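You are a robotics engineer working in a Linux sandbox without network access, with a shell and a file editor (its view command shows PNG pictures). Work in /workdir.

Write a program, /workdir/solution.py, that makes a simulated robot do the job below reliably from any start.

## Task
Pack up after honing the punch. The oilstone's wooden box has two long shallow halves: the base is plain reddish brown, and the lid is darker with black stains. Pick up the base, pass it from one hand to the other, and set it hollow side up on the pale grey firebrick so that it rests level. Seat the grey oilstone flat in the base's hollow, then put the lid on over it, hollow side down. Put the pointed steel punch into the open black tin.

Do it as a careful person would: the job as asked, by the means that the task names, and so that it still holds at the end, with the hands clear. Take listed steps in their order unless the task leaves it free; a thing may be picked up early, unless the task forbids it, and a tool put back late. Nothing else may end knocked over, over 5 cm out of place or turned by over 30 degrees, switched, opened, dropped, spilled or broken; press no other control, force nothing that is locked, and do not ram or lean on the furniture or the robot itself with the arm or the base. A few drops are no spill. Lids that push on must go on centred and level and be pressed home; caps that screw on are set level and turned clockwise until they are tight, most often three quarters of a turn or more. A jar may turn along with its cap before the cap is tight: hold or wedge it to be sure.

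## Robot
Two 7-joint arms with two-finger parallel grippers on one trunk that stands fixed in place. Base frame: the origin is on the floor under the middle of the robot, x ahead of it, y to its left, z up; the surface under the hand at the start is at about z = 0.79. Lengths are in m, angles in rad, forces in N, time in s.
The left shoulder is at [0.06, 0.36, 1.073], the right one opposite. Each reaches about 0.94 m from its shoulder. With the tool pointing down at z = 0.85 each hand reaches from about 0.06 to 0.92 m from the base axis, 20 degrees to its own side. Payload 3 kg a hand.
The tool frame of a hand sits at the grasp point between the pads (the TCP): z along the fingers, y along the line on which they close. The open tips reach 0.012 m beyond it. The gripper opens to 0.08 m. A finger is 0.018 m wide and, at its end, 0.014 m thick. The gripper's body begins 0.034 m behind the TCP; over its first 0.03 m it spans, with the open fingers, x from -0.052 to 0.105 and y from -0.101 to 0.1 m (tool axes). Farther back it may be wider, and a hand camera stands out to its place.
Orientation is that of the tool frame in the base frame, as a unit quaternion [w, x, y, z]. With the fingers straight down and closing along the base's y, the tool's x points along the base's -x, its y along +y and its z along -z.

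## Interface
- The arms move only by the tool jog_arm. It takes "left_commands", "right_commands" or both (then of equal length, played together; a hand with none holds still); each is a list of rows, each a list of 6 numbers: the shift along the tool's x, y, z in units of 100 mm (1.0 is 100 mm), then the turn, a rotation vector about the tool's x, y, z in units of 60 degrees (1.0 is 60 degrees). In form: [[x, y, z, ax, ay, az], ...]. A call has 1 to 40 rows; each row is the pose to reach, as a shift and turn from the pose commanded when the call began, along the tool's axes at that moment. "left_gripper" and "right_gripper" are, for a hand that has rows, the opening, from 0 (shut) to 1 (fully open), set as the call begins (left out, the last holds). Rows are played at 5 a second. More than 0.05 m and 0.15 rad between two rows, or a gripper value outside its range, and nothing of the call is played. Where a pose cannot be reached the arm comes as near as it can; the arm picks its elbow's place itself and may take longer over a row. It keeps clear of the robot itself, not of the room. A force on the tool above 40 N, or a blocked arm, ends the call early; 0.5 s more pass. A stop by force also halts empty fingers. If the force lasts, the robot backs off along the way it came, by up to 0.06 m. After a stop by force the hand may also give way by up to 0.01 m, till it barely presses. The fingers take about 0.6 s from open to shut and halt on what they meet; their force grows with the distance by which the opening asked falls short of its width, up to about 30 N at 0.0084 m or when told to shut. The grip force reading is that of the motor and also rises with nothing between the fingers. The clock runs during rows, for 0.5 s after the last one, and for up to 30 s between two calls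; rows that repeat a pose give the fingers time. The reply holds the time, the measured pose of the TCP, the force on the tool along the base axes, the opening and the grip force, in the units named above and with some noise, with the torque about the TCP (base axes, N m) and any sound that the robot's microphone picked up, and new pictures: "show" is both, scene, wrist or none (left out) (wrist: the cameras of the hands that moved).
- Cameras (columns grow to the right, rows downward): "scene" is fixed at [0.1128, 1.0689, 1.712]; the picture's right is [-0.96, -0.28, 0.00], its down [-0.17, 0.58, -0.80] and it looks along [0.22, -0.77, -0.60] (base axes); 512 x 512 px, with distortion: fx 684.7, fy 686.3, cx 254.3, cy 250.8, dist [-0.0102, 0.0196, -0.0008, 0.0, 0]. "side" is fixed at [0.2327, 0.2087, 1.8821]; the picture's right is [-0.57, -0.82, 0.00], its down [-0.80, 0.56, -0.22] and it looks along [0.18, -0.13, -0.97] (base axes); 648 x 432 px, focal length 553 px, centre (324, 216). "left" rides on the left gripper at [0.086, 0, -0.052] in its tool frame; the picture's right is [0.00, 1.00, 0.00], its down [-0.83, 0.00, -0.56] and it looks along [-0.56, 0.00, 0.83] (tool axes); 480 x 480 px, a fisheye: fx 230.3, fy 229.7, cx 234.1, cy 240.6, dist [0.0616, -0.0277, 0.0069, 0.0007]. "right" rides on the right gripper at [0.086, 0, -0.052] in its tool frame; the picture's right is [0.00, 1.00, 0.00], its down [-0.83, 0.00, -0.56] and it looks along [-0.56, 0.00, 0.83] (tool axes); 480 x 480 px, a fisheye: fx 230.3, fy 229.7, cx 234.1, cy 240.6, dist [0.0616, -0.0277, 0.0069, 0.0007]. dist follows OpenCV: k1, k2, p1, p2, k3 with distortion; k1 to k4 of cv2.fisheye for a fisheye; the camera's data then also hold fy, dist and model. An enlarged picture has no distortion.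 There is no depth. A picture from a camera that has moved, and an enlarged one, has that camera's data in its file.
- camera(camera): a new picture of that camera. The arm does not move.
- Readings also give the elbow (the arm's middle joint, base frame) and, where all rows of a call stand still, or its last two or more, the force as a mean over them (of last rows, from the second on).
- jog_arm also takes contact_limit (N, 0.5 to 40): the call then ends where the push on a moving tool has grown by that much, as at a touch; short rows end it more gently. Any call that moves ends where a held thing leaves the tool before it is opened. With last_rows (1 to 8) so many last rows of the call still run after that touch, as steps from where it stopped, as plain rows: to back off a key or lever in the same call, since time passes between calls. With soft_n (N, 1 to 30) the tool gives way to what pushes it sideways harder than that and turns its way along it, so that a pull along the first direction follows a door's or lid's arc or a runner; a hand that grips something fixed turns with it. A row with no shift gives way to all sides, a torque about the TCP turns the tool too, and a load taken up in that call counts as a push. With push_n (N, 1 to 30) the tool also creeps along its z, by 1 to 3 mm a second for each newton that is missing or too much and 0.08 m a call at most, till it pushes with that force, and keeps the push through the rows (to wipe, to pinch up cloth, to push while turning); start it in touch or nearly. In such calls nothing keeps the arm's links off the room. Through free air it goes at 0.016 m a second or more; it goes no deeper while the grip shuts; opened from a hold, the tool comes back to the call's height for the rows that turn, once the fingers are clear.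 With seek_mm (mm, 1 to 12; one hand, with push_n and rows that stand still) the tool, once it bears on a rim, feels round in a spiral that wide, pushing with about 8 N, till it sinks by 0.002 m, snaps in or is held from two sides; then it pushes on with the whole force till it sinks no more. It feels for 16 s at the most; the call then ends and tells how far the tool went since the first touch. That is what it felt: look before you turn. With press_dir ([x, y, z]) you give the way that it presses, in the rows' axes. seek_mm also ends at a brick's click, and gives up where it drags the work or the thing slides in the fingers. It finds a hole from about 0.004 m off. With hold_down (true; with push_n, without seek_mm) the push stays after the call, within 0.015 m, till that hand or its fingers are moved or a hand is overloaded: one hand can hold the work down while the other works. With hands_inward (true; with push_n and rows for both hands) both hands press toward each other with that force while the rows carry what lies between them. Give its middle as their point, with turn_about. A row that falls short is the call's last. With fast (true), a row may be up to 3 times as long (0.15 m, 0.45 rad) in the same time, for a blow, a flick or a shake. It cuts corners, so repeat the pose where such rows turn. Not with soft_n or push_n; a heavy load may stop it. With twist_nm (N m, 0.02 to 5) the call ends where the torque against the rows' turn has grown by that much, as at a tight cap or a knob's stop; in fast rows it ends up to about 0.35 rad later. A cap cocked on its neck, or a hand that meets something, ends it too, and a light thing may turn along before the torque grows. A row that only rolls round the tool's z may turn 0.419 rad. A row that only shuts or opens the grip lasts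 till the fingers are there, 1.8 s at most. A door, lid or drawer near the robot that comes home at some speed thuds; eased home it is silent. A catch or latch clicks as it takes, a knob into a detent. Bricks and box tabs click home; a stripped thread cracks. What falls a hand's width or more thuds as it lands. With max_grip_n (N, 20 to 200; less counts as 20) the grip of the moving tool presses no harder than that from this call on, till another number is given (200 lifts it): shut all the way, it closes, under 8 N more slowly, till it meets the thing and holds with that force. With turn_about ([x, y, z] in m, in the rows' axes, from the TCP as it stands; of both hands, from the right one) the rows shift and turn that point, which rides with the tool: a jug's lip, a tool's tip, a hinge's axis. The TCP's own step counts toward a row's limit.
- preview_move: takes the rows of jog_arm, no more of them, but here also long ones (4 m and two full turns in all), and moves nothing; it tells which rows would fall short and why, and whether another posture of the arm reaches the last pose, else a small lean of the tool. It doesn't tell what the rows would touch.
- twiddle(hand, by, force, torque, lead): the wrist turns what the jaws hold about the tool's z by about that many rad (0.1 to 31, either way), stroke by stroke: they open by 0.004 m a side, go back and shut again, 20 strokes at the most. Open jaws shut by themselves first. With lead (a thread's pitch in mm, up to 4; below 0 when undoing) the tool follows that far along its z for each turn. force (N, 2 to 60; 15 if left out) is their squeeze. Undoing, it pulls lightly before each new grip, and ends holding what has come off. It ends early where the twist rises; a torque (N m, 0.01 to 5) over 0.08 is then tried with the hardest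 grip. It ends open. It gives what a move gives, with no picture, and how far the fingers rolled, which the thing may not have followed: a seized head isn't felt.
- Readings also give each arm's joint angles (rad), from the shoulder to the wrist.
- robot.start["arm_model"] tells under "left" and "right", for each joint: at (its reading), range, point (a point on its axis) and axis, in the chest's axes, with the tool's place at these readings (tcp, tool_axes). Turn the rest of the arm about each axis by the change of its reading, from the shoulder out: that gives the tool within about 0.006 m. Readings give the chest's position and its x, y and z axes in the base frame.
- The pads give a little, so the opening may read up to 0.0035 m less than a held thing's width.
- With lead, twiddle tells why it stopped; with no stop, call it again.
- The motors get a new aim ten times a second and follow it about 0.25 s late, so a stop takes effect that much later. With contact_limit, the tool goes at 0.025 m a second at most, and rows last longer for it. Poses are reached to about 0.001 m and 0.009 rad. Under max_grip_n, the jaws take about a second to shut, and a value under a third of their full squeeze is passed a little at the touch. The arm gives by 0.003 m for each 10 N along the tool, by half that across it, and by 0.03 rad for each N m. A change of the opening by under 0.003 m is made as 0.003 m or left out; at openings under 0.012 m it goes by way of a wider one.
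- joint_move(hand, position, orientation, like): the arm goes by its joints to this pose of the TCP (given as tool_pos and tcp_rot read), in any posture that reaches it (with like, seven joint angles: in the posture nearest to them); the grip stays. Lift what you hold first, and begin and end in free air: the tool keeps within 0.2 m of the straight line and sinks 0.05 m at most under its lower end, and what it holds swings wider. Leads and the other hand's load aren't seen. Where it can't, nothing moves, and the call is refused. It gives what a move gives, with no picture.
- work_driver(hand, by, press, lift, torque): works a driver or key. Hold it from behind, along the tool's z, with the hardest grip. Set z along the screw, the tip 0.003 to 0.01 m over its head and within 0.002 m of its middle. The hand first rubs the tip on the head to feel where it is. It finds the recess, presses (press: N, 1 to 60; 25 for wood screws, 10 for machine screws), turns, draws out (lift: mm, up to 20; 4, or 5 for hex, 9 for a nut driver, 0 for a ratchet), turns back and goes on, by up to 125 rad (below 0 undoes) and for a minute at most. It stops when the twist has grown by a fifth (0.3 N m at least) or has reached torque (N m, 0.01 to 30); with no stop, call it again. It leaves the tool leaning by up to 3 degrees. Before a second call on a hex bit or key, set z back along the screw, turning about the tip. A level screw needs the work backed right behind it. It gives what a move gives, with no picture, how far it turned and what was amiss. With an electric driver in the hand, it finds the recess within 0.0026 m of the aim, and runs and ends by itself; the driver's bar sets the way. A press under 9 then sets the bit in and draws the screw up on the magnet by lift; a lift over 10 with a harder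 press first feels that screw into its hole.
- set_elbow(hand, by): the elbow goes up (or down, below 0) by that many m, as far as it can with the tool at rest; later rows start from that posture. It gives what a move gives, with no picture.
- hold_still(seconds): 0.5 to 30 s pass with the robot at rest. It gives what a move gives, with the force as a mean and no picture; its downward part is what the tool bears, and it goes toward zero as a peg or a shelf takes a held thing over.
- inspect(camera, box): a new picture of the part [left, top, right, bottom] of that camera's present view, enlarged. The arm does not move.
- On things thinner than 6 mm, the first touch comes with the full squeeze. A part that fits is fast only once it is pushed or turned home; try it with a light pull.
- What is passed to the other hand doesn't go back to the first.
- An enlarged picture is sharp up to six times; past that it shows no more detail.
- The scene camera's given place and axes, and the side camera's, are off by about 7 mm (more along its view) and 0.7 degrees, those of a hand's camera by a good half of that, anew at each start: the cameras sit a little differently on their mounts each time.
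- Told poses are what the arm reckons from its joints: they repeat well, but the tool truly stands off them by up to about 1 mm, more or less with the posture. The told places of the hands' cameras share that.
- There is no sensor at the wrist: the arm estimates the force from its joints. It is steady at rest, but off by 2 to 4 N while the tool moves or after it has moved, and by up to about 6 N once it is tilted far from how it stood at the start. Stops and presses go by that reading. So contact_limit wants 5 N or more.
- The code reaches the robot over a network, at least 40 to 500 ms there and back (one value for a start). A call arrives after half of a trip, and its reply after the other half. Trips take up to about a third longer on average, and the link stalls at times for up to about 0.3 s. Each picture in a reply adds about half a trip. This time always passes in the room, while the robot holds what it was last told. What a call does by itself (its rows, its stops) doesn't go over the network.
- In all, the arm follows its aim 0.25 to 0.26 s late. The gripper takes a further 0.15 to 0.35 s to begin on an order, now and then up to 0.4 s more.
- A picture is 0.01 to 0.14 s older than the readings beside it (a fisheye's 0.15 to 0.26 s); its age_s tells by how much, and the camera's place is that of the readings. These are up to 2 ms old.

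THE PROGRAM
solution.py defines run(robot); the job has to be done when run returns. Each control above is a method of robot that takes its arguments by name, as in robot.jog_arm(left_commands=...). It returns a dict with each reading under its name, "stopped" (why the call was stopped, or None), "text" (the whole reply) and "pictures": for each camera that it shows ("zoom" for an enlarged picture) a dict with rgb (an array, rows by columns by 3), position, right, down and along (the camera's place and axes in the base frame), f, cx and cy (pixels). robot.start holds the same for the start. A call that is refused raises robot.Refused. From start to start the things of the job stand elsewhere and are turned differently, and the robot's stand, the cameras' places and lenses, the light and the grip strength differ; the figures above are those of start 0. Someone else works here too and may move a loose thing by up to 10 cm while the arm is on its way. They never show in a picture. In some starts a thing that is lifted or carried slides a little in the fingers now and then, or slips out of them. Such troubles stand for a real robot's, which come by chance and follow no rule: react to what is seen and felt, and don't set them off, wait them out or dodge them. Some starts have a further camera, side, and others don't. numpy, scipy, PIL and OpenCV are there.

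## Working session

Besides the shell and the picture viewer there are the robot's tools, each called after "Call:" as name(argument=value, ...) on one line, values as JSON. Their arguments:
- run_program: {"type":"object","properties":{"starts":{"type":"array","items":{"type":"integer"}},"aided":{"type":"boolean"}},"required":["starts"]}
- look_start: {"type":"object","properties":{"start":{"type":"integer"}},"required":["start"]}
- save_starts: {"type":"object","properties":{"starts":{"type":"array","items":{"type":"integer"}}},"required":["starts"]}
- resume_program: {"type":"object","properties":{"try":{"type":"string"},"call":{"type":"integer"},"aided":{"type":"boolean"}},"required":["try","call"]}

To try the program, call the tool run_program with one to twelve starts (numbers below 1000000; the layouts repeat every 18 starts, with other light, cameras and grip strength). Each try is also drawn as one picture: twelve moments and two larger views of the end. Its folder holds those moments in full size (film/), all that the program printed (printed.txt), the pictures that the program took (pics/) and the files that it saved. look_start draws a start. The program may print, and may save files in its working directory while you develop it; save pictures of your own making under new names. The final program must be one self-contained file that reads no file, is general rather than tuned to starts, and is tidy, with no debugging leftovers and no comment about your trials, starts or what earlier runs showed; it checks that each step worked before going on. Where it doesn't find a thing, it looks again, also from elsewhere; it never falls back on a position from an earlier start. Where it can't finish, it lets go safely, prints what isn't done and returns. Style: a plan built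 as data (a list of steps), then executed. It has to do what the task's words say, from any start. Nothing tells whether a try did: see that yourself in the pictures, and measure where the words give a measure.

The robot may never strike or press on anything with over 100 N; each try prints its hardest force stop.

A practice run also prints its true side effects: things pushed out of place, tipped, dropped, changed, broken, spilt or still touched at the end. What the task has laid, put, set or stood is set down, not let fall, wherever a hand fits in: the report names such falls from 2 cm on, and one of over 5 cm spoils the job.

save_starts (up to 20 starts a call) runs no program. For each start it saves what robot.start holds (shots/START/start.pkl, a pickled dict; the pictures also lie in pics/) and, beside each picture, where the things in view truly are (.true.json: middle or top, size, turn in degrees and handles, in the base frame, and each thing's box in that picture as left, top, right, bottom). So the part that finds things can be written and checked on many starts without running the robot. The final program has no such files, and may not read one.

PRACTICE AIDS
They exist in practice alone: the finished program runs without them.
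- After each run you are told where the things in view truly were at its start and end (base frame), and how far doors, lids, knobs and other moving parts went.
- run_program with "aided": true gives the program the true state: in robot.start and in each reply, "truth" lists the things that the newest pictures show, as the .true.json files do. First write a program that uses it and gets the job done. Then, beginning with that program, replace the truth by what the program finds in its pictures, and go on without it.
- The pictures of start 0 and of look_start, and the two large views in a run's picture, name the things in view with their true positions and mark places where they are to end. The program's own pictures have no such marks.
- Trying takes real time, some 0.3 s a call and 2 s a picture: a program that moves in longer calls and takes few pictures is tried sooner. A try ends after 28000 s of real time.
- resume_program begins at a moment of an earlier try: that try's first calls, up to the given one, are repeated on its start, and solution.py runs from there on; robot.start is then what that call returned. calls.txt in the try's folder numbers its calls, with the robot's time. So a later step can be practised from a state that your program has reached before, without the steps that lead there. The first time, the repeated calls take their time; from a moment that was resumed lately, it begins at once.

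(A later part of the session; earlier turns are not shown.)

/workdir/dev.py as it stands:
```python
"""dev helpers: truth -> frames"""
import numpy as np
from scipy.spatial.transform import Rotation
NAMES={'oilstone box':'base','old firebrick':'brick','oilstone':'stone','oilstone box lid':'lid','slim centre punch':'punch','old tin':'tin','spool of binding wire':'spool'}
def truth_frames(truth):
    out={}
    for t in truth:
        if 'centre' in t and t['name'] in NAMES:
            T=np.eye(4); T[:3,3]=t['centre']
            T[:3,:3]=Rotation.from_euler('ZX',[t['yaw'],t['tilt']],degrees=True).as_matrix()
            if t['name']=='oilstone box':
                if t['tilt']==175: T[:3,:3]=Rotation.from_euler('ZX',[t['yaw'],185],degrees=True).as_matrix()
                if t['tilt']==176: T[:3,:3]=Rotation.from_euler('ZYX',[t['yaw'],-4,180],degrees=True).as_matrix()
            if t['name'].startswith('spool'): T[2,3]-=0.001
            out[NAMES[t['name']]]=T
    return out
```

Call:
run_program(starts=[0,4,9,13], aided=true)

```text
start 0: the program ran to its end; ended at 308 s after 149 calls; force stops 0; side effects: none; picture: runs/008_start0/film.png
truly, at the start (base frame, m): oilstone box middle [0.391, 0.23, 0.801], turned 1.0 degrees; old firebrick middle [0.371, 0.067, 0.822], turned -102.0 degrees; oilstone middle [0.543, 0.023, 0.799], turned -109.0 degrees; oilstone box top [0.391, 0.23, 0.802], turned 1.0 degrees; oilstone box lid middle [0.447, -0.198, 0.799], turned 5.0 degrees; slim centre punch middle [0.562, 0.357, 0.799], turned 11.0 degrees; old tin middle [0.667, 0.141, 0.834], turned 139.0 degrees; spool of binding wire middle [0.392, 0.29, 0.861], turned -90.0 degrees
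truly, at the end (base frame, m): oilstone box middle [0.37, 0.066, 0.862], turned -101.0 degrees; old firebrick middle [0.371, 0.067, 0.822], turned -102.0 degrees; oilstone middle [0.37, 0.065, 0.87], turned -101.0 degrees; oilstone box top [0.37, 0.066, 0.86], turned -101.0 degrees; oilstone box lid middle [0.58, -0.206, 0.799], turned -60.0 degrees; slim centre punch middle [0.562, 0.357, 0.799], turned 11.0 degrees; old tin middle [0.667, 0.141, 0.834], turned 139.0 degrees; spool of binding wire middle [0.393, 0.29, 0.861], turned -90.0 degrees
Trouble with 'put the lid on over the oilstone': the lid's seat has moved.
Trouble with 'put the lid on over the oilstone': the left hand cannot bring the lid to its seat.
Trouble with 'pick up the lid': no hand can take the lid as it lies.
Trouble with 'pick up the lid': no hand can take the lid as it lies.
Trouble with 'pick up the lid': no hand can take the lid as it lies.
Trouble with 'pick up the lid': no hand can take the lid as it lies.
Trouble with 'pick up the lid': no hand can take the lid as it lies.
Trouble with 'pick up the lid': no hand can take the lid as it lies.
Not done: pick up the lid; put the lid on over the oilstone; pick up the punch; put the punch into the tin.
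real 746 cpu 68

start 4: the program ran to its end; ended at 212 s after 90 calls; force stops 0; side effects: stone box was dropped, not set down; oilstone box was let fall 9 cm into its place; picture: runs/008_start4/film.png
truly, at the start (base frame, m): oilstone box middle [0.386, 0.174, 0.808], turned 7.0 degrees; old firebrick middle [0.375, -0.103, 0.822], turned 153.0 degrees; oilstone middle [0.719, -0.17, 0.799], turned 1.0 degrees; oilstone box top [0.386, 0.175, 0.809], turned 7.0 degrees; oilstone box lid middle [0.623, -0.331, 0.799], turned -157.0 degrees; slim centre punch middle [0.446, 0.155, 0.799], turned 169.0 degrees; old tin middle [0.648, 0.232, 0.834], turned 65.0 degrees; spool of binding wire middle [0.393, 0.24, 0.861], turned -90.0 degrees
truly, at the end (base frame, m): oilstone box middle [0.544, 0.137, 0.798], turned -104.0 degrees; old firebrick middle [0.375, -0.103, 0.822], turned 153.0 degrees; oilstone middle [0.719, -0.17, 0.799], turned 1.0 degrees; oilstone box top [0.544, 0.137, 0.8], turned -104.0 degrees; oilstone box lid middle [0.623, -0.331, 0.799], turned -157.0 degrees; slim centre punch middle [0.446, 0.155, 0.799], turned 169.0 degrees; old tin middle [0.657, 0.237, 0.834], turned 63.0 degrees; spool of binding wire middle [0.393, 0.24, 0.861], turned -90.0 degrees
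Trouble with 'pick up the base': the fingers do not get round the base.
  [call 78 stopped: stopped in row 1 (right hand): the held thing left the tool; the commanded pose is now the measured one]
Trouble with 'pass the base to the other hand': the base slipped out of the fingers.
Trouble with 'pick up the base': no hand can take the base as it lies.
Trouble with 'pick up the base': no hand can take the base as it lies.
Trouble with 'pick up the base': no hand can take the base as it lies.
Trouble with 'pick up the base': no hand can take the base as it lies.
Trouble with 'pick up the base': no hand can take the base as it lies.
Not done: pick up the base; set the base hollow side up on the firebrick; pick up the oilstone; seat the oilstone in the base; pick up the lid; put the lid on over the oilstone; pick up the punch; put the punch into the tin.
real 454 cpu 57

start 9: the program ran to its end; ended at 209 s after 104 calls; force stops 0; side effects: none; picture: runs/008_start9/film.png
truly, at the start (base frame, m): oilstone box middle [0.449, 0.231, 0.805], turned 11.0 degrees; old firebrick middle [0.431, 0.132, 0.822], turned -172.0 degrees; oilstone middle [0.742, -0.121, 0.799], turned -82.0 degrees; oilstone box top [0.449, 0.231, 0.807], turned 11.0 degrees; oilstone box lid middle [0.587, -0.117, 0.799], turned -134.0 degrees; slim centre punch middle [0.597, 0.248, 0.799], turned -18.0 degrees; old tin middle [0.691, 0.085, 0.834], turned -155.0 degrees; spool of binding wire middle [0.443, 0.29, 0.861], turned -90.0 degrees
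truly, at the end (base frame, m): oilstone box middle [0.431, 0.133, 0.862], turned -172.0 degrees; old firebrick middle [0.431, 0.132, 0.822], turned -172.0 degrees; oilstone middle [0.432, 0.132, 0.87], turned -172.0 degrees; oilstone box top [0.431, 0.133, 0.86], turned -172.0 degrees; oilstone box lid middle [0.431, 0.133, 0.879], turned -172.0 degrees; slim centre punch middle [0.597, 0.248, 0.799], turned -18.0 degrees; old tin middle [0.691, 0.085, 0.834], turned -155.0 degrees; spool of binding wire middle [0.443, 0.29, 0.861], turned -90.0 degrees
Trouble with 'pick up the punch': no hand can take the punch as it lies.
Trouble with 'pick up the punch': no hand can take the punch as it lies.
Trouble with 'pick up the punch': no hand can take the punch as it lies.
Trouble with 'pick up the punch': no hand can take the punch as it lies.
Trouble with 'pick up the punch': no hand can take the punch as it lies.
Trouble with 'pick up the punch': no hand can take the punch as it lies.
Not done: pick up the punch; put the punch into the tin.
real 529 cpu 53

start 13: the program ran to its end; ended at 689 s after 362 calls; force stops 3, the hardest at 46 N; side effects: none; picture: runs/008_start13/film.png
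truly, at the start (base frame, m): oilstone box middle [0.432, 0.053, 0.823], turned 44.0 degrees; old firebrick middle [0.509, -0.082, 0.822], turned -86.0 degrees; oilstone middle [0.764, 0.036, 0.799], turned -130.0 degrees; oilstone box top [0.43, 0.054, 0.823], turned 44.0 degrees; oilstone box lid middle [0.809, -0.132, 0.799], turned -1.0 degrees; slim centre punch middle [0.755, 0.222, 0.799], turned 119.0 degrees; old tin middle [0.524, 0.228, 0.834], turned -159.0 degrees
truly, at the end (base frame, m): oilstone box middle [0.509, -0.082, 0.862], turned -86.0 degrees; old firebrick middle [0.509, -0.082, 0.822], turned -85.0 degrees; oilstone middle [0.509, -0.081, 0.87], turned -86.0 degrees; oilstone box top [0.509, -0.082, 0.86], turned -86.0 degrees; oilstone box lid middle [0.508, -0.081, 0.879], turned 95.0 degrees; slim centre punch middle [0.776, -0.167, 0.799], turned -95.0 degrees; old tin middle [0.524, 0.228, 0.834], turned -159.0 degrees; spool of binding wire middle [0.391, 0.094, 0.861], turned -45.0 degrees
ce on the tool passed its limit at 40 N (the readings are from after the stop); the commanded pose is now the measured one]
Trouble with 'set the base hollow side up on the firebrick': the right arm was stopped: stopped in row 3 (right hand): the force on the tool passed its limit at 40 N (the readings are from after the stop); the commanded pose is now the measured one.
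  [call 85 stopped: stopped in row 3 (right hand): the force on the tool passed its limit at 45 N (the readings are from after the stop); the commanded pose is now the measured one]
Trouble with 'set the base hollow side up on the firebrick': the right arm was stopped: stopped in row 3 (right hand): the force on the tool passed its limit at 45 N (the readings are from after the stop); the commanded pose is now the measured one.
  [call 107 stopped: stopped in row 3 (right hand): the force on the tool passed its limit at 46 N (the readings are from after the stop); the commanded pose is now the measured one]
Trouble with 'set the base hollow side up on the firebrick': the right arm was stopped: stopped in row 3 (right hand): the force on the tool passed its limit at 46 N (the readings are from after the stop); the commanded pose is now the measured one.
Trouble with 'set the base hollow side up on the firebrick': it does not look done.
  [call 160 stopped: stopped in row 6 (right hand): the held thing left the tool; the commanded pose is now the measured one]
Trouble with 'pick up the base': the base slipped out of the fingers.
Trouble with 'pick up the lid': the fingers do not get round the lid.
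Trouble with 'pick up the lid': the fingers do not get round the lid.
Trouble with 'pick up the lid': the fingers do not get round the lid.
Trouble with 'pick up the lid': the fingers do not get round the lid.
Trouble with 'put the punch into the tin': the left hand cannot bring the punch into the tin.
Trouble with 'put the punch into the tin': the left hand cannot bring the punch into the tin.
Trouble with 'pick up the punch': no hand can take the punch as it lies.
Trouble with 'pick up the punch': no hand can take the punch as it lies.
Trouble with 'pick up the punch': no hand can take the punch as it lies.
Trouble with 'pick up the punch': no hand can take the punch as it lies.
Trouble with 'pick up the punch': no hand can take the punch as it lies.
Trouble with 'pick up the punch': no hand can take the punch as it lies.
Not done: pick up the punch; put the punch into the tin.
real 1486 cpu 119
```

```bash
cd /workdir; ls; wc -l src/*.py recorder.py; cat build.sh; cat src/10_geometry.py src/15_shapes.py
```

```text
build.sh
build_truth.sh
dev.py
devdraw.py
fitcol.py
logs.py
mont.py
pics
recorder.py
runs
shots
solution.py
src
start0
truth_eyes.py
v
  105 src/10_geometry.py
  166 src/15_shapes.py
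   85 src/20_arm.py
  125 src/30_rig.py
  251 src/40_views.py
  273 src/45_eyes.py
  309 src/50_planner.py
  325 src/60_job.py
   65 recorder.py
 1704 total
cd /workdir; if [ "$1" = final ]; then cat src/*.py > solution.py; else (cat src/*.py; grep ^NAMES dev.py; cat recorder.py) > solution.py; fi; python3 -c "import solution"; rm -rf __pycache__
"""Pack up after honing: box base onto the firebrick, oilstone in, lid on, punch into the tin."""
import collections
import contextlib
import functools
import itertools
from dataclasses import dataclass

import cv2
import numpy as np
from scipy import ndimage
from scipy.spatial.transform import Rotation

HANDS = ("left", "right")
OTHER = {"left": "right", "right": "left"}
SIDE = {"left": 1.0, "right": -1.0}
UP = np.array([0.0, 0.0, 1.0])


class Trouble(Exception):
    """A step did not go as planned."""


class NoWay(Trouble):
    """An arm cannot get to a pose."""


# ---------------------------------------------------------------- poses (4 x 4 matrices)

def pose(position=(0, 0, 0), rotation=np.eye(3)):
    result = np.eye(4)
    result[:3, :3], result[:3, 3] = rotation, position
    return result


def shift(x=0.0, y=0.0, z=0.0):
    return pose((x, y, z))


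def turn(axis, degrees):
    i, j = {"x": (1, 2), "y": (2, 0), "z": (0, 1)}[axis]
    c, s = np.cos(np.radians(degrees)), np.sin(np.radians(degrees))
    result = np.eye(4)
    result[i, i], result[i, j], result[j, i], result[j, j] = c, -s, s, c
    return result


def inverse(frames):
    return np.linalg.inv(frames)


def to_world(frames, points):
    return points @ np.swapaxes(frames[..., :3, :3], -1, -2) + frames[..., None, :3, 3]


def to_local(frame, points):
    return (points - frame[:3, 3]) @ frame[:3, :3]


def norm(vectors):
    return np.sqrt(np.einsum("...i,...i", vectors, vectors))


def unit(vectors):
    return vectors / np.maximum(norm(vectors), 1e-12)[..., None]


def rotation_vector(matrices):
    return Rotation.from_matrix(matrices[..., :3, :3]).as_rotvec()


def difference(a, b):
    """Distance and angle between two poses."""
    return norm(a[:3, 3] - b[:3, 3]), norm(rotation_vector(inverse(a) @ b))


def heading(frame):
    return np.degrees(np.arctan2(frame[1, 0], frame[0, 0]))


def tilt(frame):
    return np.degrees(np.arccos(np.clip(frame[2, 2], -1, 1)))


def nudged(frame, change):
    """The frame shifted by change[:3] and turned by change[3:], both in its own axes."""
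    return frame @ pose(change[:3], Rotation.from_rotvec(change[3:]).as_matrix())


def change_between(a, b):
    relative = inverse(a) @ b
    return np.r_[relative[:3, 3], rotation_vector(relative)]


def line(a, b, step=0.015):
    """Evenly spaced poses that lead from a straight to b."""
    change = change_between(a, b)
    count = int(max(norm(change[:3]) / step, norm(change[3:]) / 0.1)) + 2
    return np.array([nudged(a, change * part) for part in np.linspace(0, 1, count)])


def pointing_down(position, yaw=0.0, lean=0.0):
    """Tool pose with the fingers down; a lean of 34 degrees points the hand's camera down instead."""
    return pose(position) @ turn("z", yaw) @ turn("y", 180 + lean)


# ---------------------------------------------------------------- shapes

@dataclass
class Solid:
    """A box, a ball, or a rod or thin tube along its z, given by its half sizes."""
    frame: np.ndarray
    half: np.ndarray
    kind: str = "box"

    def at(self, frame):
        return Solid(frame @ self.frame, self.half, self.kind)

    def distance(self, points):
        local = np.abs(to_local(self.frame, points))
        if self.kind == "ball":
            return norm(local) - self.half[0]
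        if self.kind == "box":
            beyond = local - self.half
        else:
            outward = norm(local[..., :2]) - self.half[0]
            if self.kind == "tube":
                outward = np.abs(outward + TIN_WALL / 2) - TIN_WALL / 2
            beyond = np.stack([outward, local[..., 2] - self.half[2]], axis=-1)
        return norm(np.maximum(beyond, 0)) + np.minimum(beyond.max(axis=-1), 0)

    def hit(self, origin, rays, grow=0.0):
        """How far each unit ray from origin goes until it meets the solid."""
        start, half = to_local(self.frame, origin), self.half + grow
        result = np.full(len(rays), np.inf)
        ahead = np.maximum(rays @ (self.frame[:3, 3] - origin), 0)
        near = start @ start - ahead ** 2 < half @ half
        rays = rays[near] @ self.frame[:3, :3] + 1e-12
        first, second = (-half - start) / rays, (half - start) / rays
        enter, leave = np.minimum(first, second).max(axis=1), np.maximum(first, second).min(axis=1)
        if self.kind != "box":
            a, b = norm(rays[:, :2]) ** 2, rays[:, :2] @ start[:2]
            root = np.sqrt(np.maximum(b * b - a * (start[:2] @ start[:2] - half[0] ** 2), 0))
            enter, leave = np.maximum(enter, (-b - root) / a), np.minimum(leave, (-b + root) / a)
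        result[near] = np.where((enter < leave) & (enter > 0), enter, np.inf)
        return result

    def skin(self, spacing):
        """Points that cover the surface, edges included."""
        ticks = [np.linspace(-1, 1, int(2 * h / spacing) + 2) for h in self.half]
        grid = np.stack(np.meshgrid(*ticks), axis=-1).reshape(-1, 3)
        grid = grid[np.abs(grid).max(axis=1) > 0.999]
        if self.kind != "box":
            grid[:, :2] /= np.maximum(1, norm(grid[:, :2]))[:, None]
        return to_world(self.frame, grid * self.half)


def block(x, y, z):
    spans = np.array([x, y, z], float)
    return Solid(pose(spans.mean(axis=1)), np.abs(spans[:, 1] - spans[:, 0]) / 2)


def rod(radius, bottom, top, kind="rod"):
    return Solid(shift(z=(bottom + top) / 2), np.array([radius, radius, (top - bottom) / 2]), kind)


def distance(solids, points):
    result = np.full(points.shape[:-1], np.inf)
    for solid in solids:
        result = np.minimum(result, solid.distance(points))
    return result


def gaps(solids, frames, skin, ample=0.04):
    """The room, up to ample, between the solids and a body's skin in each of the frames."""
    result = np.full(len(frames), ample)
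    middle = (skin.min(axis=0) + skin.max(axis=0)) / 2
    middles, extent = to_world(frames, middle[None])[:, 0], norm(skin - middle).max()
    for solid in solids:
        near = np.flatnonzero(solid.distance(middles) < extent + ample)
        for part in np.array_split(near, len(near) // 200 + 1):
            part = part[result[part] > -0.01]
            if len(part):
                result[part] = np.minimum(result[part], solid.distance(to_world(frames[part], skin)).min(axis=1))
    return result


# Each thing's frame is in its middle, x along its length (the punch's point is at +x), and z is up
# when it lies as it should in the end.
HALF = {"table": np.array([0.2678, 0.37, 0.002]), "brick": np.array([0.115, 0.055, 0.032]),
        "base": np.array([0.1015, 0.033, 0.008]), "lid": np.array([0.1015, 0.033, 0.00875]),
        "stone": np.array([0.091, 0.0225, 0.009]), "tin": np.array([0.042, 0.042, 0.044]),
        "spool": np.array([0.034, 0.034, 0.07]), "punch": np.array([0.055, 0.0085, 0.0085])}
THINGS = ("brick", "base", "lid", "stone", "spool", "tin", "punch")
HALVES = ("base", "lid")
HOLLOW_SIDE = {"base": 1.0, "lid": -1.0}
HOLLOW = np.array([0.0935, 0.025])
HOLLOW_DEPTH = 0.010
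TABLE_TOP = 0.79
TIN_WALL = 0.003
# The round things' radii at places along their axes.
PROFILES = {"punch": ((-0.055, -0.055, -0.040, -0.022, 0.0, 0.020, 0.035, 0.047, 0.055),
                      (0.0, 0.0044, 0.007, 0.009, 0.0092, 0.0086, 0.007, 0.0038, 0.0)),
            "tin": ((-0.044, 0.044, 0.044), (0.04, 0.041, 0.0)),
            "spool": ((-0.063, 0.063, 0.063, 0.07, 0.07), (0.02, 0.02, 0.034, 0.034, 0.0))}
SOLIDS = {name: [Solid(np.eye(4), HALF[name])] for name in ("table", "brick", "base", "lid", "stone")}
SOLIDS["tin"] = [rod(0.042, -0.044, 0.044, "tube")]
SOLIDS["spool"] = [rod(0.034, -0.07, -0.063), rod(0.020, -0.063, 0.073), rod(0.034, 0.063, 0.07)]
SOLIDS["punch"] = [rod(radius, a, b).at(turn("y", 90)) for radius, a, b in
                   ((0.0065, -0.055, -0.035), (0.009, -0.035, 0.037), (0.005, 0.037, 0.055))]
# In the table's frame, whose x points away from the robot: its top, the wall behind, the wall's
# rail and the lath that leans on the table's right end.
FURNITURE = [block((-0.9, 0.5), (-1.2, 1.2), (-0.3, 0.002)), block((0.328, 0.8), (-2, 2), (-0.3, 1.5)),
             block((0.275, 0.8), (-2, 2), (0.44, 0.57)), block((-0.1, -0.06), (-0.4, -0.358), (-0.3, 0.158))]

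# In the tool's frame: the gripper's body, the block on its back, the camera with its stalk, the wrist.
HAND_BODY = [block((-0.021, 0.021), (-0.102, 0.102), (-0.112, -0.034)),
             block((-0.052, -0.021), (-0.016, 0.016), (-0.084, -0.046)),
             block((-0.031, 0.031), (-0.045, 0.045), (-0.112, -0.075)),
             block((0.030, 0.082), (-0.006, 0.006), (-0.100, -0.070)),
             Solid(shift(0.094, 0, -0.066) @ turn("y", -34.2), np.full(3, 0.0135))]
WRIST_BALLS = np.array([[0, 0, -0.135, 0.05], [0, 0, -0.19, 0.052], [0, 0, -0.25, 0.056],
                        [0.045, 0.045, -0.128, 0.027], [0, -0.08, -0.118, 0.02]])
CAMERA_MOUNT = shift(0.0863, 0, -0.0512) @ turn("y", -34.23) @ turn("z", 90)
FINGERTIP = 0.012
FULL_OPENING = 0.08
STRAIGHT_ELBOW = 0.62


def hand_solids(opening):
    fingers = []
    for side in (-1, 1):
        for width, inner, outer, z in ((0.009, 0.0, 0.0145, (-0.007, FINGERTIP)),
                                       (0.0100, 0.006, 0.021, (-0.018, -0.007)),
                                       (0.0105, 0.011, 0.0265, (-0.034, -0.018))):
            fingers.append(block((-width, width), side * (opening / 2 + np.array([inner, outer])), z))
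    return fingers + HAND_BODY


@functools.cache
def hand_skin(opening):
    return np.vstack([solid.skin(0.005 if k < 6 else 0.013) for k, solid in enumerate(hand_solids(opening))])


@functools.cache
def thing_skin(name):
    return np.vstack([solid.skin(0.009) for solid in SOLIDS[name]])


def placed(solids, frame):
    return [solid.at(frame) for solid in solids]


def lowest(name, frames):
    """Height of the thing's lowest point."""
    if name == "punch":
        slope, (along, radius) = frames[..., 2, 0, None], PROFILES[name]
        return frames[..., 2, 3] + (slope * along - np.sqrt(np.maximum(1 - slope ** 2, 0)) * radius).min(axis=-1)
    return frames[..., 2, 3] - np.abs(frames[..., 2, :3]) @ HALF[name]


def upper_side(frame):
    """The quarter turns about a thing's length that bring its z nearest to up."""
    return max((turn("x", 90 * k) for k in range(4)), key=lambda side: (frame @ side)[2, 2])


def laid_flat(name, frame):
    """The nearest frame in which the thing lies flat on the table."""
    flat = pose(frame[:3, 3]) @ turn("z", heading(frame)) @ inverse(upper_side(frame))
    return shift(z=TABLE_TOP - 2 * HALF[name][2] * (name == "table") - lowest(name, flat)) @ flat
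```

```bash
cd /workdir; cat src/60_job.py recorder.py
```

```text
# ---------------------------------------------------------------- the skills

# Where the hands look from, in the table's frame: x, y towards the hand's side, z, yaw, lean.
VIEWPOINTS = ([(-0.04, 0.23, 0.31, 80, 20), (-0.05, 0.2, 0.29, -45, 15)],
              [(-0.12, 0.17, 0.33, 0, 5), (0.03, 0.3, 0.27, -70, 10)],
              [(0.05, 0.17, 0.26, 0, 20), (-0.15, 0.28, 0.26, -30, 20)])
SEAT_PLAY = {"base": 0.025, "stone": 0.005, "lid": 0.006}
PROBES = ((0, 0), (0, 0), (0.002, 0), (-0.002, 0), (0, 0.002), (0, -0.002))


class Packer:
    """The skills that the plan calls on, and the checks that tell which of its steps are done."""

    def __init__(self, robot):
        self.rig = Rig(robot)
        self.planner = Planner(self.rig)
        self.eyes = Eyes(self.rig)
        self.viewpoints = itertools.cycle(VIEWPOINTS)
        self.takers = {}
        self.stowed = False

    def travel(self, hand, goal, posture=None, **options):
        rig = self.rig
        if posture is None:
            posture = rig.arms[hand].postures([goal])[0][0]
        for _ in range(2):
            rig.follow(hand, self.planner.way(hand, goal, posture), **options)
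            off, angle = difference(rig.tool(hand), goal)
            if off < 0.01 and angle < 0.05:
                return
        raise NoWay(f"the {hand} arm does not get to its pose")

    def park(self, hand):
        """Take an empty hand out of the way, to where it overlooks the table."""
        goal = pointing_down((0.36, 0.42 * SIDE[hand], 1.12), -55 * SIDE[hand], -15)
        if hand not in self.rig.holds and difference(self.rig.tool(hand), goal)[0] > 0.03:
            self.travel(hand, goal)

    def tour(self):
        """Views of the table from the next set of viewpoints, by the hands that are free."""
        rig, views = self.rig, []
        for (x, y, z, yaw, lean), hand in itertools.product(next(self.viewpoints), HANDS):
            if hand not in rig.holds:
                spot = to_world(rig.places["table"], np.array([[x, y * SIDE[hand], z]]))[0]
                with contextlib.suppress(NoWay):
                    self.travel(hand, pointing_down(spot, yaw * SIDE[hand], lean), **{f"{hand}_gripper": 1.0})
                views.append(self.eyes.view(hand))
        return views

    def survey(self, table):
        """Find the table, then the things on it."""
        rig, eyes, views = self.rig, self.eyes, []
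        for x, lean in ((0.46, 12), (0.4, -10), (0.42, 30)):
            goals = {hand: pointing_down((x, 0.19 * SIDE[hand], 1.17), 0, lean) for hand in HANDS}
            rig.play({hand: paced([rig.tool(hand), goals[hand]], 0.042, 0.135) for hand in HANDS})
            views += [eyes.view(hand) for hand in HANDS]
            eyes.balance(views)
            eyes.find(views, table)
            if table in rig.places:
                views += self.tour()
                eyes.balance(views)
                eyes.study(views, (table, *THINGS))
                eyes.balance(views)
                return

    def locate(self, *names):
        """Look from one set of viewpoints after another for those of the things whose place is unknown."""
        for _ in VIEWPOINTS:
            missing = [name for name in names if name not in self.rig.places]
            if missing:
                self.eyes.study(self.tour(), missing)
        for name in names:
            if name not in self.rig.places:
                raise Trouble(f"the {name} is nowhere to be seen")

    def needs_pass(self, name):
        return name in SEATS and name not in self.takers and (name == "base" or tilt(self.rig.places[name]) > 50)

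    def sequel(self, name):
        """What a grasp on the thing costs in the step that follows."""
        planner = self.planner
        if name == "punch":
            return lambda hand, grasp: planner.stowing(hand, inverse(grasp.frame))[0]
        if self.needs_pass(name):
            takings = functools.cache(lambda hand: planner.takings(hand, name))
            return lambda hand, grasp: planner.matches(takings(OTHER[hand]), grasp.frame, grasp.opening).min(initial=np.inf)
        return lambda hand, grasp: planner.seating(hand, name, inverse(grasp.frame), grasp.opening)[0]

    def hands_for(self, name):
        """The hands that may pick a thing up, each with a surcharge."""
        if name in self.takers:
            return {self.takers[name]: 0.0}
        if name in ("stone", "lid"):
            return {hand: 8.0 * (hand != self.takers["base"]) for hand in HANDS}
        aside = self.rig.places[name][1, 3] - self.rig.places["table"][1, 3]
        return {hand: (20 if name == "base" else 3) * max(0, -SIDE[hand] * aside) for hand in HANDS}

    def pick_up(self, name):
        rig = self.rig
        for hand in list(rig.holds):
            self.lay_aside(hand)
        self.locate(*bearers(name), *(["tin"] if name == "punch" else []), name)
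        for _ in range(4):
            hand, grasp, posture = self.planner.pick(name, self.hands_for(name), self.sequel(name))
            self.park(OTHER[hand])
            if self.reach_round(hand, name, grasp, posture):
                self.close_on(hand, name, grasp)
                rig.follow(hand, self.planner.lift(hand))
                self.eyes.look(HANDS, [name])
                return
        raise Trouble(f"the fingers do not get round the {name}")

    def reach_round(self, hand, name, grasp, posture):
        """Lower the open fingers round a thing; returns False if it is no longer as it was seen."""
        rig = self.rig
        goal = rig.places[name] @ grasp.frame
        self.travel(hand, shift(z=0.05) @ goal, posture, **{f"{hand}_gripper": grasp.opening / FULL_OPENING})
        for height, play in ((0.022, 0.008), (0.0, 0.004), (None, 0.005)):
            self.eyes.look([hand], [name])
            aimed, goal = goal, rig.places[name] @ grasp.frame
            off, angle = difference(aimed, goal)
            if off > play or angle > 0.12:
                break
            if height is None:
                return True
            if height:
                rig.settle(hand, shift(z=height) @ goal)
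            elif not rig.creep(hand, goal):
                break
        rig.move(hand, shift(z=0.04) @ rig.tool(hand))
        return False

    def close_on(self, hand, name, grasp):
        rig = self.rig
        rig.grip(hand, 0.0)
        if abs(rig.opening(hand) - grasp.width + 0.001) > 0.005:
            rig.grip(hand, grasp.opening)
            rig.move(hand, rig.tool(hand) @ shift(z=-0.03))
            raise Trouble(f"the {hand} hand missed the {name}")
        rig.holds[hand] = Hold(name, squared(inverse(rig.tool(hand)) @ rig.places[name]), rig.opening(hand))

    def let_go(self, hand, way_out):
        rig = self.rig
        hold = rig.holds.pop(hand)
        rig.grip(hand, release_opening(hold))
        rig.move(hand, way_out)
        self.eyes.gauge.loosen(hold.name, 0.003, 0.05)

    def pass_over(self, name):
        rig = self.rig
        giver = rig.holder(name)
        taker = OTHER[giver]
        frame, grasp, giving, taking = self.planner.meeting(giver)
        self.travel(giver, frame @ inverse(rig.holds[giver].frame), giving)
        self.eyes.look(HANDS, [name])
        self.require_offer(name, frame)
        self.travel(taker, rig.places[name] @ grasp.frame @ shift(z=-STAND_OFF), taking, **{f"{taker}_gripper": 1.0})
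        self.eyes.look(HANDS, [name])
        self.require_offer(name, frame)
        rig.settle(taker, rig.places[name] @ grasp.frame @ shift(z=-0.024))
        self.eyes.look(HANDS, [name])
        if not rig.creep(taker, rig.places[name] @ grasp.frame):
            rig.move(taker, rig.tool(taker) @ shift(z=-STAND_OFF))
            raise Trouble(f"the {taker} hand met something on its way to the {name}")
        self.close_on(taker, name, grasp)
        self.takers[name] = taker
        self.let_go(giver, rig.tool(giver) @ shift(z=-STAND_OFF))
        self.eyes.look(HANDS, [name])

    def require_offer(self, name, frame):
        off, angle = difference(self.rig.places[name], frame)
        if off > 0.03 or angle > 0.35:
            raise Trouble(f"the {name} does not sit in the fingers as was thought")

    def set_down(self, name):
        rig = self.rig
        if rig.holds[rig.holder(name)].frame[2, 2] > -0.3 and name not in self.takers:
            self.pass_over(name)
        hand = rig.holder(name)
        hold = rig.holds[hand]
        self.locate(*bearers(name))
        self.park(OTHER[hand])
        cost, goal, posture = self.planner.seating(hand, name, hold.frame, release_opening(hold))
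        if not np.isfinite(cost):
            self.lay_aside(hand)
            raise Trouble(f"the {hand} hand cannot bring the {name} to its seat")
        self.travel(hand, shift(z=0.04) @ goal, posture)
        watched = [name, "base"] if name == "stone" else [name]
        for probe in PROBES:
            for height in (0.02, 0.014):
                self.eyes.look(HANDS, watched)
                aimed, goal = goal, min((seat @ shift(*probe) @ inverse(hold.frame) for seat in self.planner.seats(name)),
                                        key=lambda tool: difference(tool, goal)[1])
                if difference(aimed, goal)[0] > 0.025:
                    raise Trouble(f"the {name}'s seat has moved")
                rig.settle(hand, shift(z=height) @ goal)
            rig.feel(hand, shift(z=-0.005) @ goal, 7)
            self.eyes.look([hand], watched)
            if self.is_seated(name):
                self.let_go(hand, shift(z=0.06) @ rig.tool(hand))
                self.eyes.look(HANDS, watched)
                return
            rig.move(hand, shift(z=0.02) @ rig.tool(hand))
        raise Trouble(f"the {name} does not sink onto its seat")

    def stow(self, name):
        rig = self.rig
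        hand = rig.holder(name)
        self.locate("tin")
        self.park(OTHER[hand])
        for _ in range(4):
            held, tin = rig.holds[hand].frame, rig.places["tin"]
            cost, goal, posture = self.planner.stowing(hand, held)
            if not np.isfinite(cost):
                self.lay_aside(hand)
                raise Trouble(f"the {hand} hand cannot bring the {name} into the tin")
            self.travel(hand, shift(z=0.105) @ goal, posture)
            self.eyes.look(HANDS, [name, "tin"])
            if max(difference(held, rig.holds[hand].frame)[0], difference(tin, rig.places["tin"])[0]) < 0.005:
                break
        if not rig.creep(hand, shift(z=0.006) @ goal) and lowest(name, rig.places[name]) > TABLE_TOP + 0.02:
            rig.move(hand, shift(z=0.11) @ goal)
            raise Trouble(f"the {name} met something on its way into the tin")
        rig.feel(hand, shift(z=-0.008) @ goal, 5)
        self.let_go(hand, shift(z=0.07) @ rig.tool(hand))
        del rig.places[name]
        self.park(hand)
        self.eyes.study(self.tour(), ["tin", name])
        self.stowed = "tin" in rig.places and (
            name not in rig.places or norm((rig.places[name] - rig.places["tin"])[:2, 3]) < HALF["tin"][0])

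    def lay_aside(self, hand):
        """Set what a hand holds down on a free part of the table, or else on what lies below it."""
        rig = self.rig
        cost, goal, posture = self.planner.shelving(hand)
        if np.isfinite(cost):
            with contextlib.suppress(NoWay):
                self.travel(hand, shift(z=0.03) @ goal, posture)
        name = rig.holds[hand].name
        rig.feel(hand, shift(z=TABLE_TOP - 0.005 - lowest(name, rig.places[name])) @ rig.tool(hand), 7)
        self.let_go(hand, shift(z=0.06) @ rig.tool(hand))

    def recover(self):
        """Bring the empty hands clear of everything after a trouble."""
        for hand in HANDS:
            with contextlib.suppress(Trouble, self.rig.robot.Refused):
                self.park(hand)

    def finish(self):
        for hand in list(self.rig.holds):
            with contextlib.suppress(Trouble, self.rig.robot.Refused):
                self.lay_aside(hand)
        self.recover()

    def is_known(self, name):
        return name in self.rig.places

    def is_taken(self, name):
        return self.rig.holder(name) is not None or self.is_home(name)

    def is_passed(self, name):
        return name in self.takers

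    def is_seated(self, name):
        frame = self.rig.places[name]
        off = min((change_between(seat, frame) for seat in self.planner.seats(name)), key=lambda change: norm(change[3:]))
        return norm(off[:2]) < SEAT_PLAY[name] and abs(off[2]) < 0.0035 and abs(off[3]) < 0.08 and abs(off[4]) < 0.03

    def is_home(self, name):
        if name == "punch":
            return self.stowed
        return (self.is_known(name) and self.is_known(SEATS[name][0]) and not self.rig.holder(name)
                and not self.needs_pass(name) and self.is_seated(name))


def squared(held):
    """A gripped thing's frame in the tool's, as the flat pads turn and centre it."""
    k = 1 + np.abs(held[1, 1:3]).argmax()
    twist, _ = Rotation.align_vectors([[0, np.sign(held[1, k]), 0]], [held[:3, k]])
    return pose(held[:3, 3] * [1, 0, 1], twist.as_matrix() @ held[:3, :3])


# ---------------------------------------------------------------- the plan

@dataclass(frozen=True)
class Step:
    text: str
    thing: str
    skill: object
    check: object


PLAN = [
    Step("look over the table", "table", Packer.survey, Packer.is_known),
    Step("pick up the base", "base", Packer.pick_up, Packer.is_taken),
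    Step("pass the base to the other hand", "base", Packer.pass_over, Packer.is_passed),
    Step("set the base hollow side up on the firebrick", "base", Packer.set_down, Packer.is_home),
    Step("pick up the oilstone", "stone", Packer.pick_up, Packer.is_taken),
    Step("seat the oilstone in the base", "stone", Packer.set_down, Packer.is_home),
    Step("pick up the lid", "lid", Packer.pick_up, Packer.is_taken),
    Step("put the lid on over the oilstone", "lid", Packer.set_down, Packer.is_home),
    Step("pick up the punch", "punch", Packer.pick_up, Packer.is_taken),
    Step("put the punch into the tin", "punch", Packer.stow, Packer.is_home),
]
TRIES_A_STEP = 6


def run(robot):
    """Always do the first step whose check fails, so that a mishap leads back to the step that mends it."""
    packer, failures = Packer(robot), collections.Counter()
    while undone := [step for step in PLAN if not step.check(packer, step.thing)]:
        step = undone[0]
        if failures[step] == TRIES_A_STEP:
            break
        try:
            step.skill(packer, step.thing)
            if not step.check(packer, step.thing):
                raise Trouble("it does not look done")
        except (Trouble, robot.Refused) as trouble:
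            print(f"Trouble with '{step.text}': {trouble}.")
            failures[step] += 1
            packer.recover()
    packer.finish()
    undone = [step.text for step in PLAN if not step.check(packer, step.thing)]
    print("Not done: " + "; ".join(undone) + "." if undone else "All steps are done.")


# ---- dev recorder
import pickle as _pickle, time as _time, traceback as _tb, copy as _copy
_run = run
_NOTES = []; _SNAPS = []
def _note(*a):
    _NOTES.append('%3d ' % (len(_REC.log) - 1) + ' '.join(str(np.round(x, 3)) if isinstance(x, (np.ndarray, float)) else str(x) for x in a))
class _Rec:
    def __init__(s, robot):
        s._r = robot; s.start = robot.start; s.Refused = robot.Refused; s.log = [('start', {}, robot.start)]
    def __getattr__(s, name):
        f = getattr(s._r, name)
        def call(**kw):
            r = f(**kw); s.log.append((name, dict(kw), r))
            if r.get('stopped') and 'as much as was asked' not in r['stopped']: print('  [call %d stopped: %s]' % (len(s.log) - 1, r['stopped'])); _note('STOP', r['stopped'])
            if r.get('heard'): _note('HEARD', r['heard'])
            return r
        return call
def _wrap(cls, name, after=None, before=None):
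    f = getattr(cls, name)
    def g(self, *a, **k):
        t = _time.process_time(); b = before(self, *a) if before else None
        r = f(self, *a, **k)
        if after: after(self, r, b, _time.process_time() - t, *a)
        return r
    setattr(cls, name, g)
def _snap(e, views, names):
    s = dict(i=[v.index for v in views], names=list(names), places=_copy.deepcopy(e.rig.places), holds={h: (o.name, o.frame.copy(), o.width) for h, o in e.rig.holds.items()},
             spread=e.gauge.spread.copy(), cams={h: (c.mount.copy(), c.table_colour) for h, c in e.cameras.items()}, cert=dict(e.certainty))
    _SNAPS.append(s); return s
def _studied(e, r, s, t, views, names):
    P = e.rig.places; s['after'] = _copy.deepcopy(P); T = {}
    for v in views: T.update({NAMES[x['name']]: x for x in _REC.log[v.index][2].get('truth', []) if 'centre' in x and x['name'] in NAMES})
    out = []
    for n in THINGS:
        a, b = s['places'].get(n), P.get(n); d = None if a is None or b is None else difference(a, b)
        if n in names or (a is None) != (b is None) or d and d[0] > .003:
            o = n + ('*' if e.rig.holder(n) else '') + ('' if n in names else '!!') + (' LOST' if b is None else ' NEW' if a is None else ' d%.1f/%.1f' % (d[0] * 1e3, np.degrees(d[1])))
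            if b is not None and n in T: o += ' e%s' % np.round((b[:3, 3] - T[n]['centre']) * 1e3, 1) + (' t%.0f:%d' % (tilt(b), T[n]['tilt']) if n in SEATS else ' y%.0f' % ((heading(b) - T[n]['yaw'] + 180) % 360 - 180) if n == 'punch' else '')
            out.append(o)
    _note('see', ''.join(v.hand[0] for v in views), '%.1fs' % t, '; '.join(out))
_wrap(Eyes, 'view', lambda e, v, b, t, h: setattr(v, 'index', len(_REC.log) - 1))
_wrap(Eyes, 'study', _studied, _snap)
_wrap(Planner, 'pick', lambda p, r, b, t, n, *a: _note('PICK', n, '%.0fs' % t, r[0], r[1].frame[:3, 2:].T.ravel(), r[2].round(1)))
_wrap(Planner, 'meeting', lambda p, r, b, t, *a: _note('MEET %.0fs' % t, r[0][:3, [0, 2, 3]].T.round(2).ravel(), r[1].frame[:3, 2:].T.ravel()))
_wrap(Rig, 'feel', lambda g, r, b, t, h, goal, lim: _note('feel', r, np.round((g.tool(h) - goal)[:3, 3] * 1e3, 1), g.reading[h + '_contact_force']))
_print = print
def print(*a):
    _print(*a); _note('##', *a)
def run(robot):
    global _REC
    _REC = rec = _Rec(robot); t = _time.time(); c = _time.process_time()
    np.set_printoptions(suppress=True, linewidth=200)
    try:
        _run(rec)
    except Exception:
        print(_tb.format_exc()[-1200:])
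    finally:
        for n, kw, r in rec.log:
            for p in r.get('pictures', {}).values():
                if hasattr(p['rgb'], 'shape') and p['rgb'].ndim == 3: p['rgb'] = cv2.imencode('.png', p['rgb'])[1].tobytes()
        _pickle.dump(rec.log, open('log.pkl', 'wb')); _pickle.dump(_SNAPS, open('snaps.pkl', 'wb'))
        open('notes.txt', 'w').write('\n'.join(_NOTES) + '\n')
        _print('real %.0f cpu %.0f' % (_time.time() - t, _time.process_time() - c))
```

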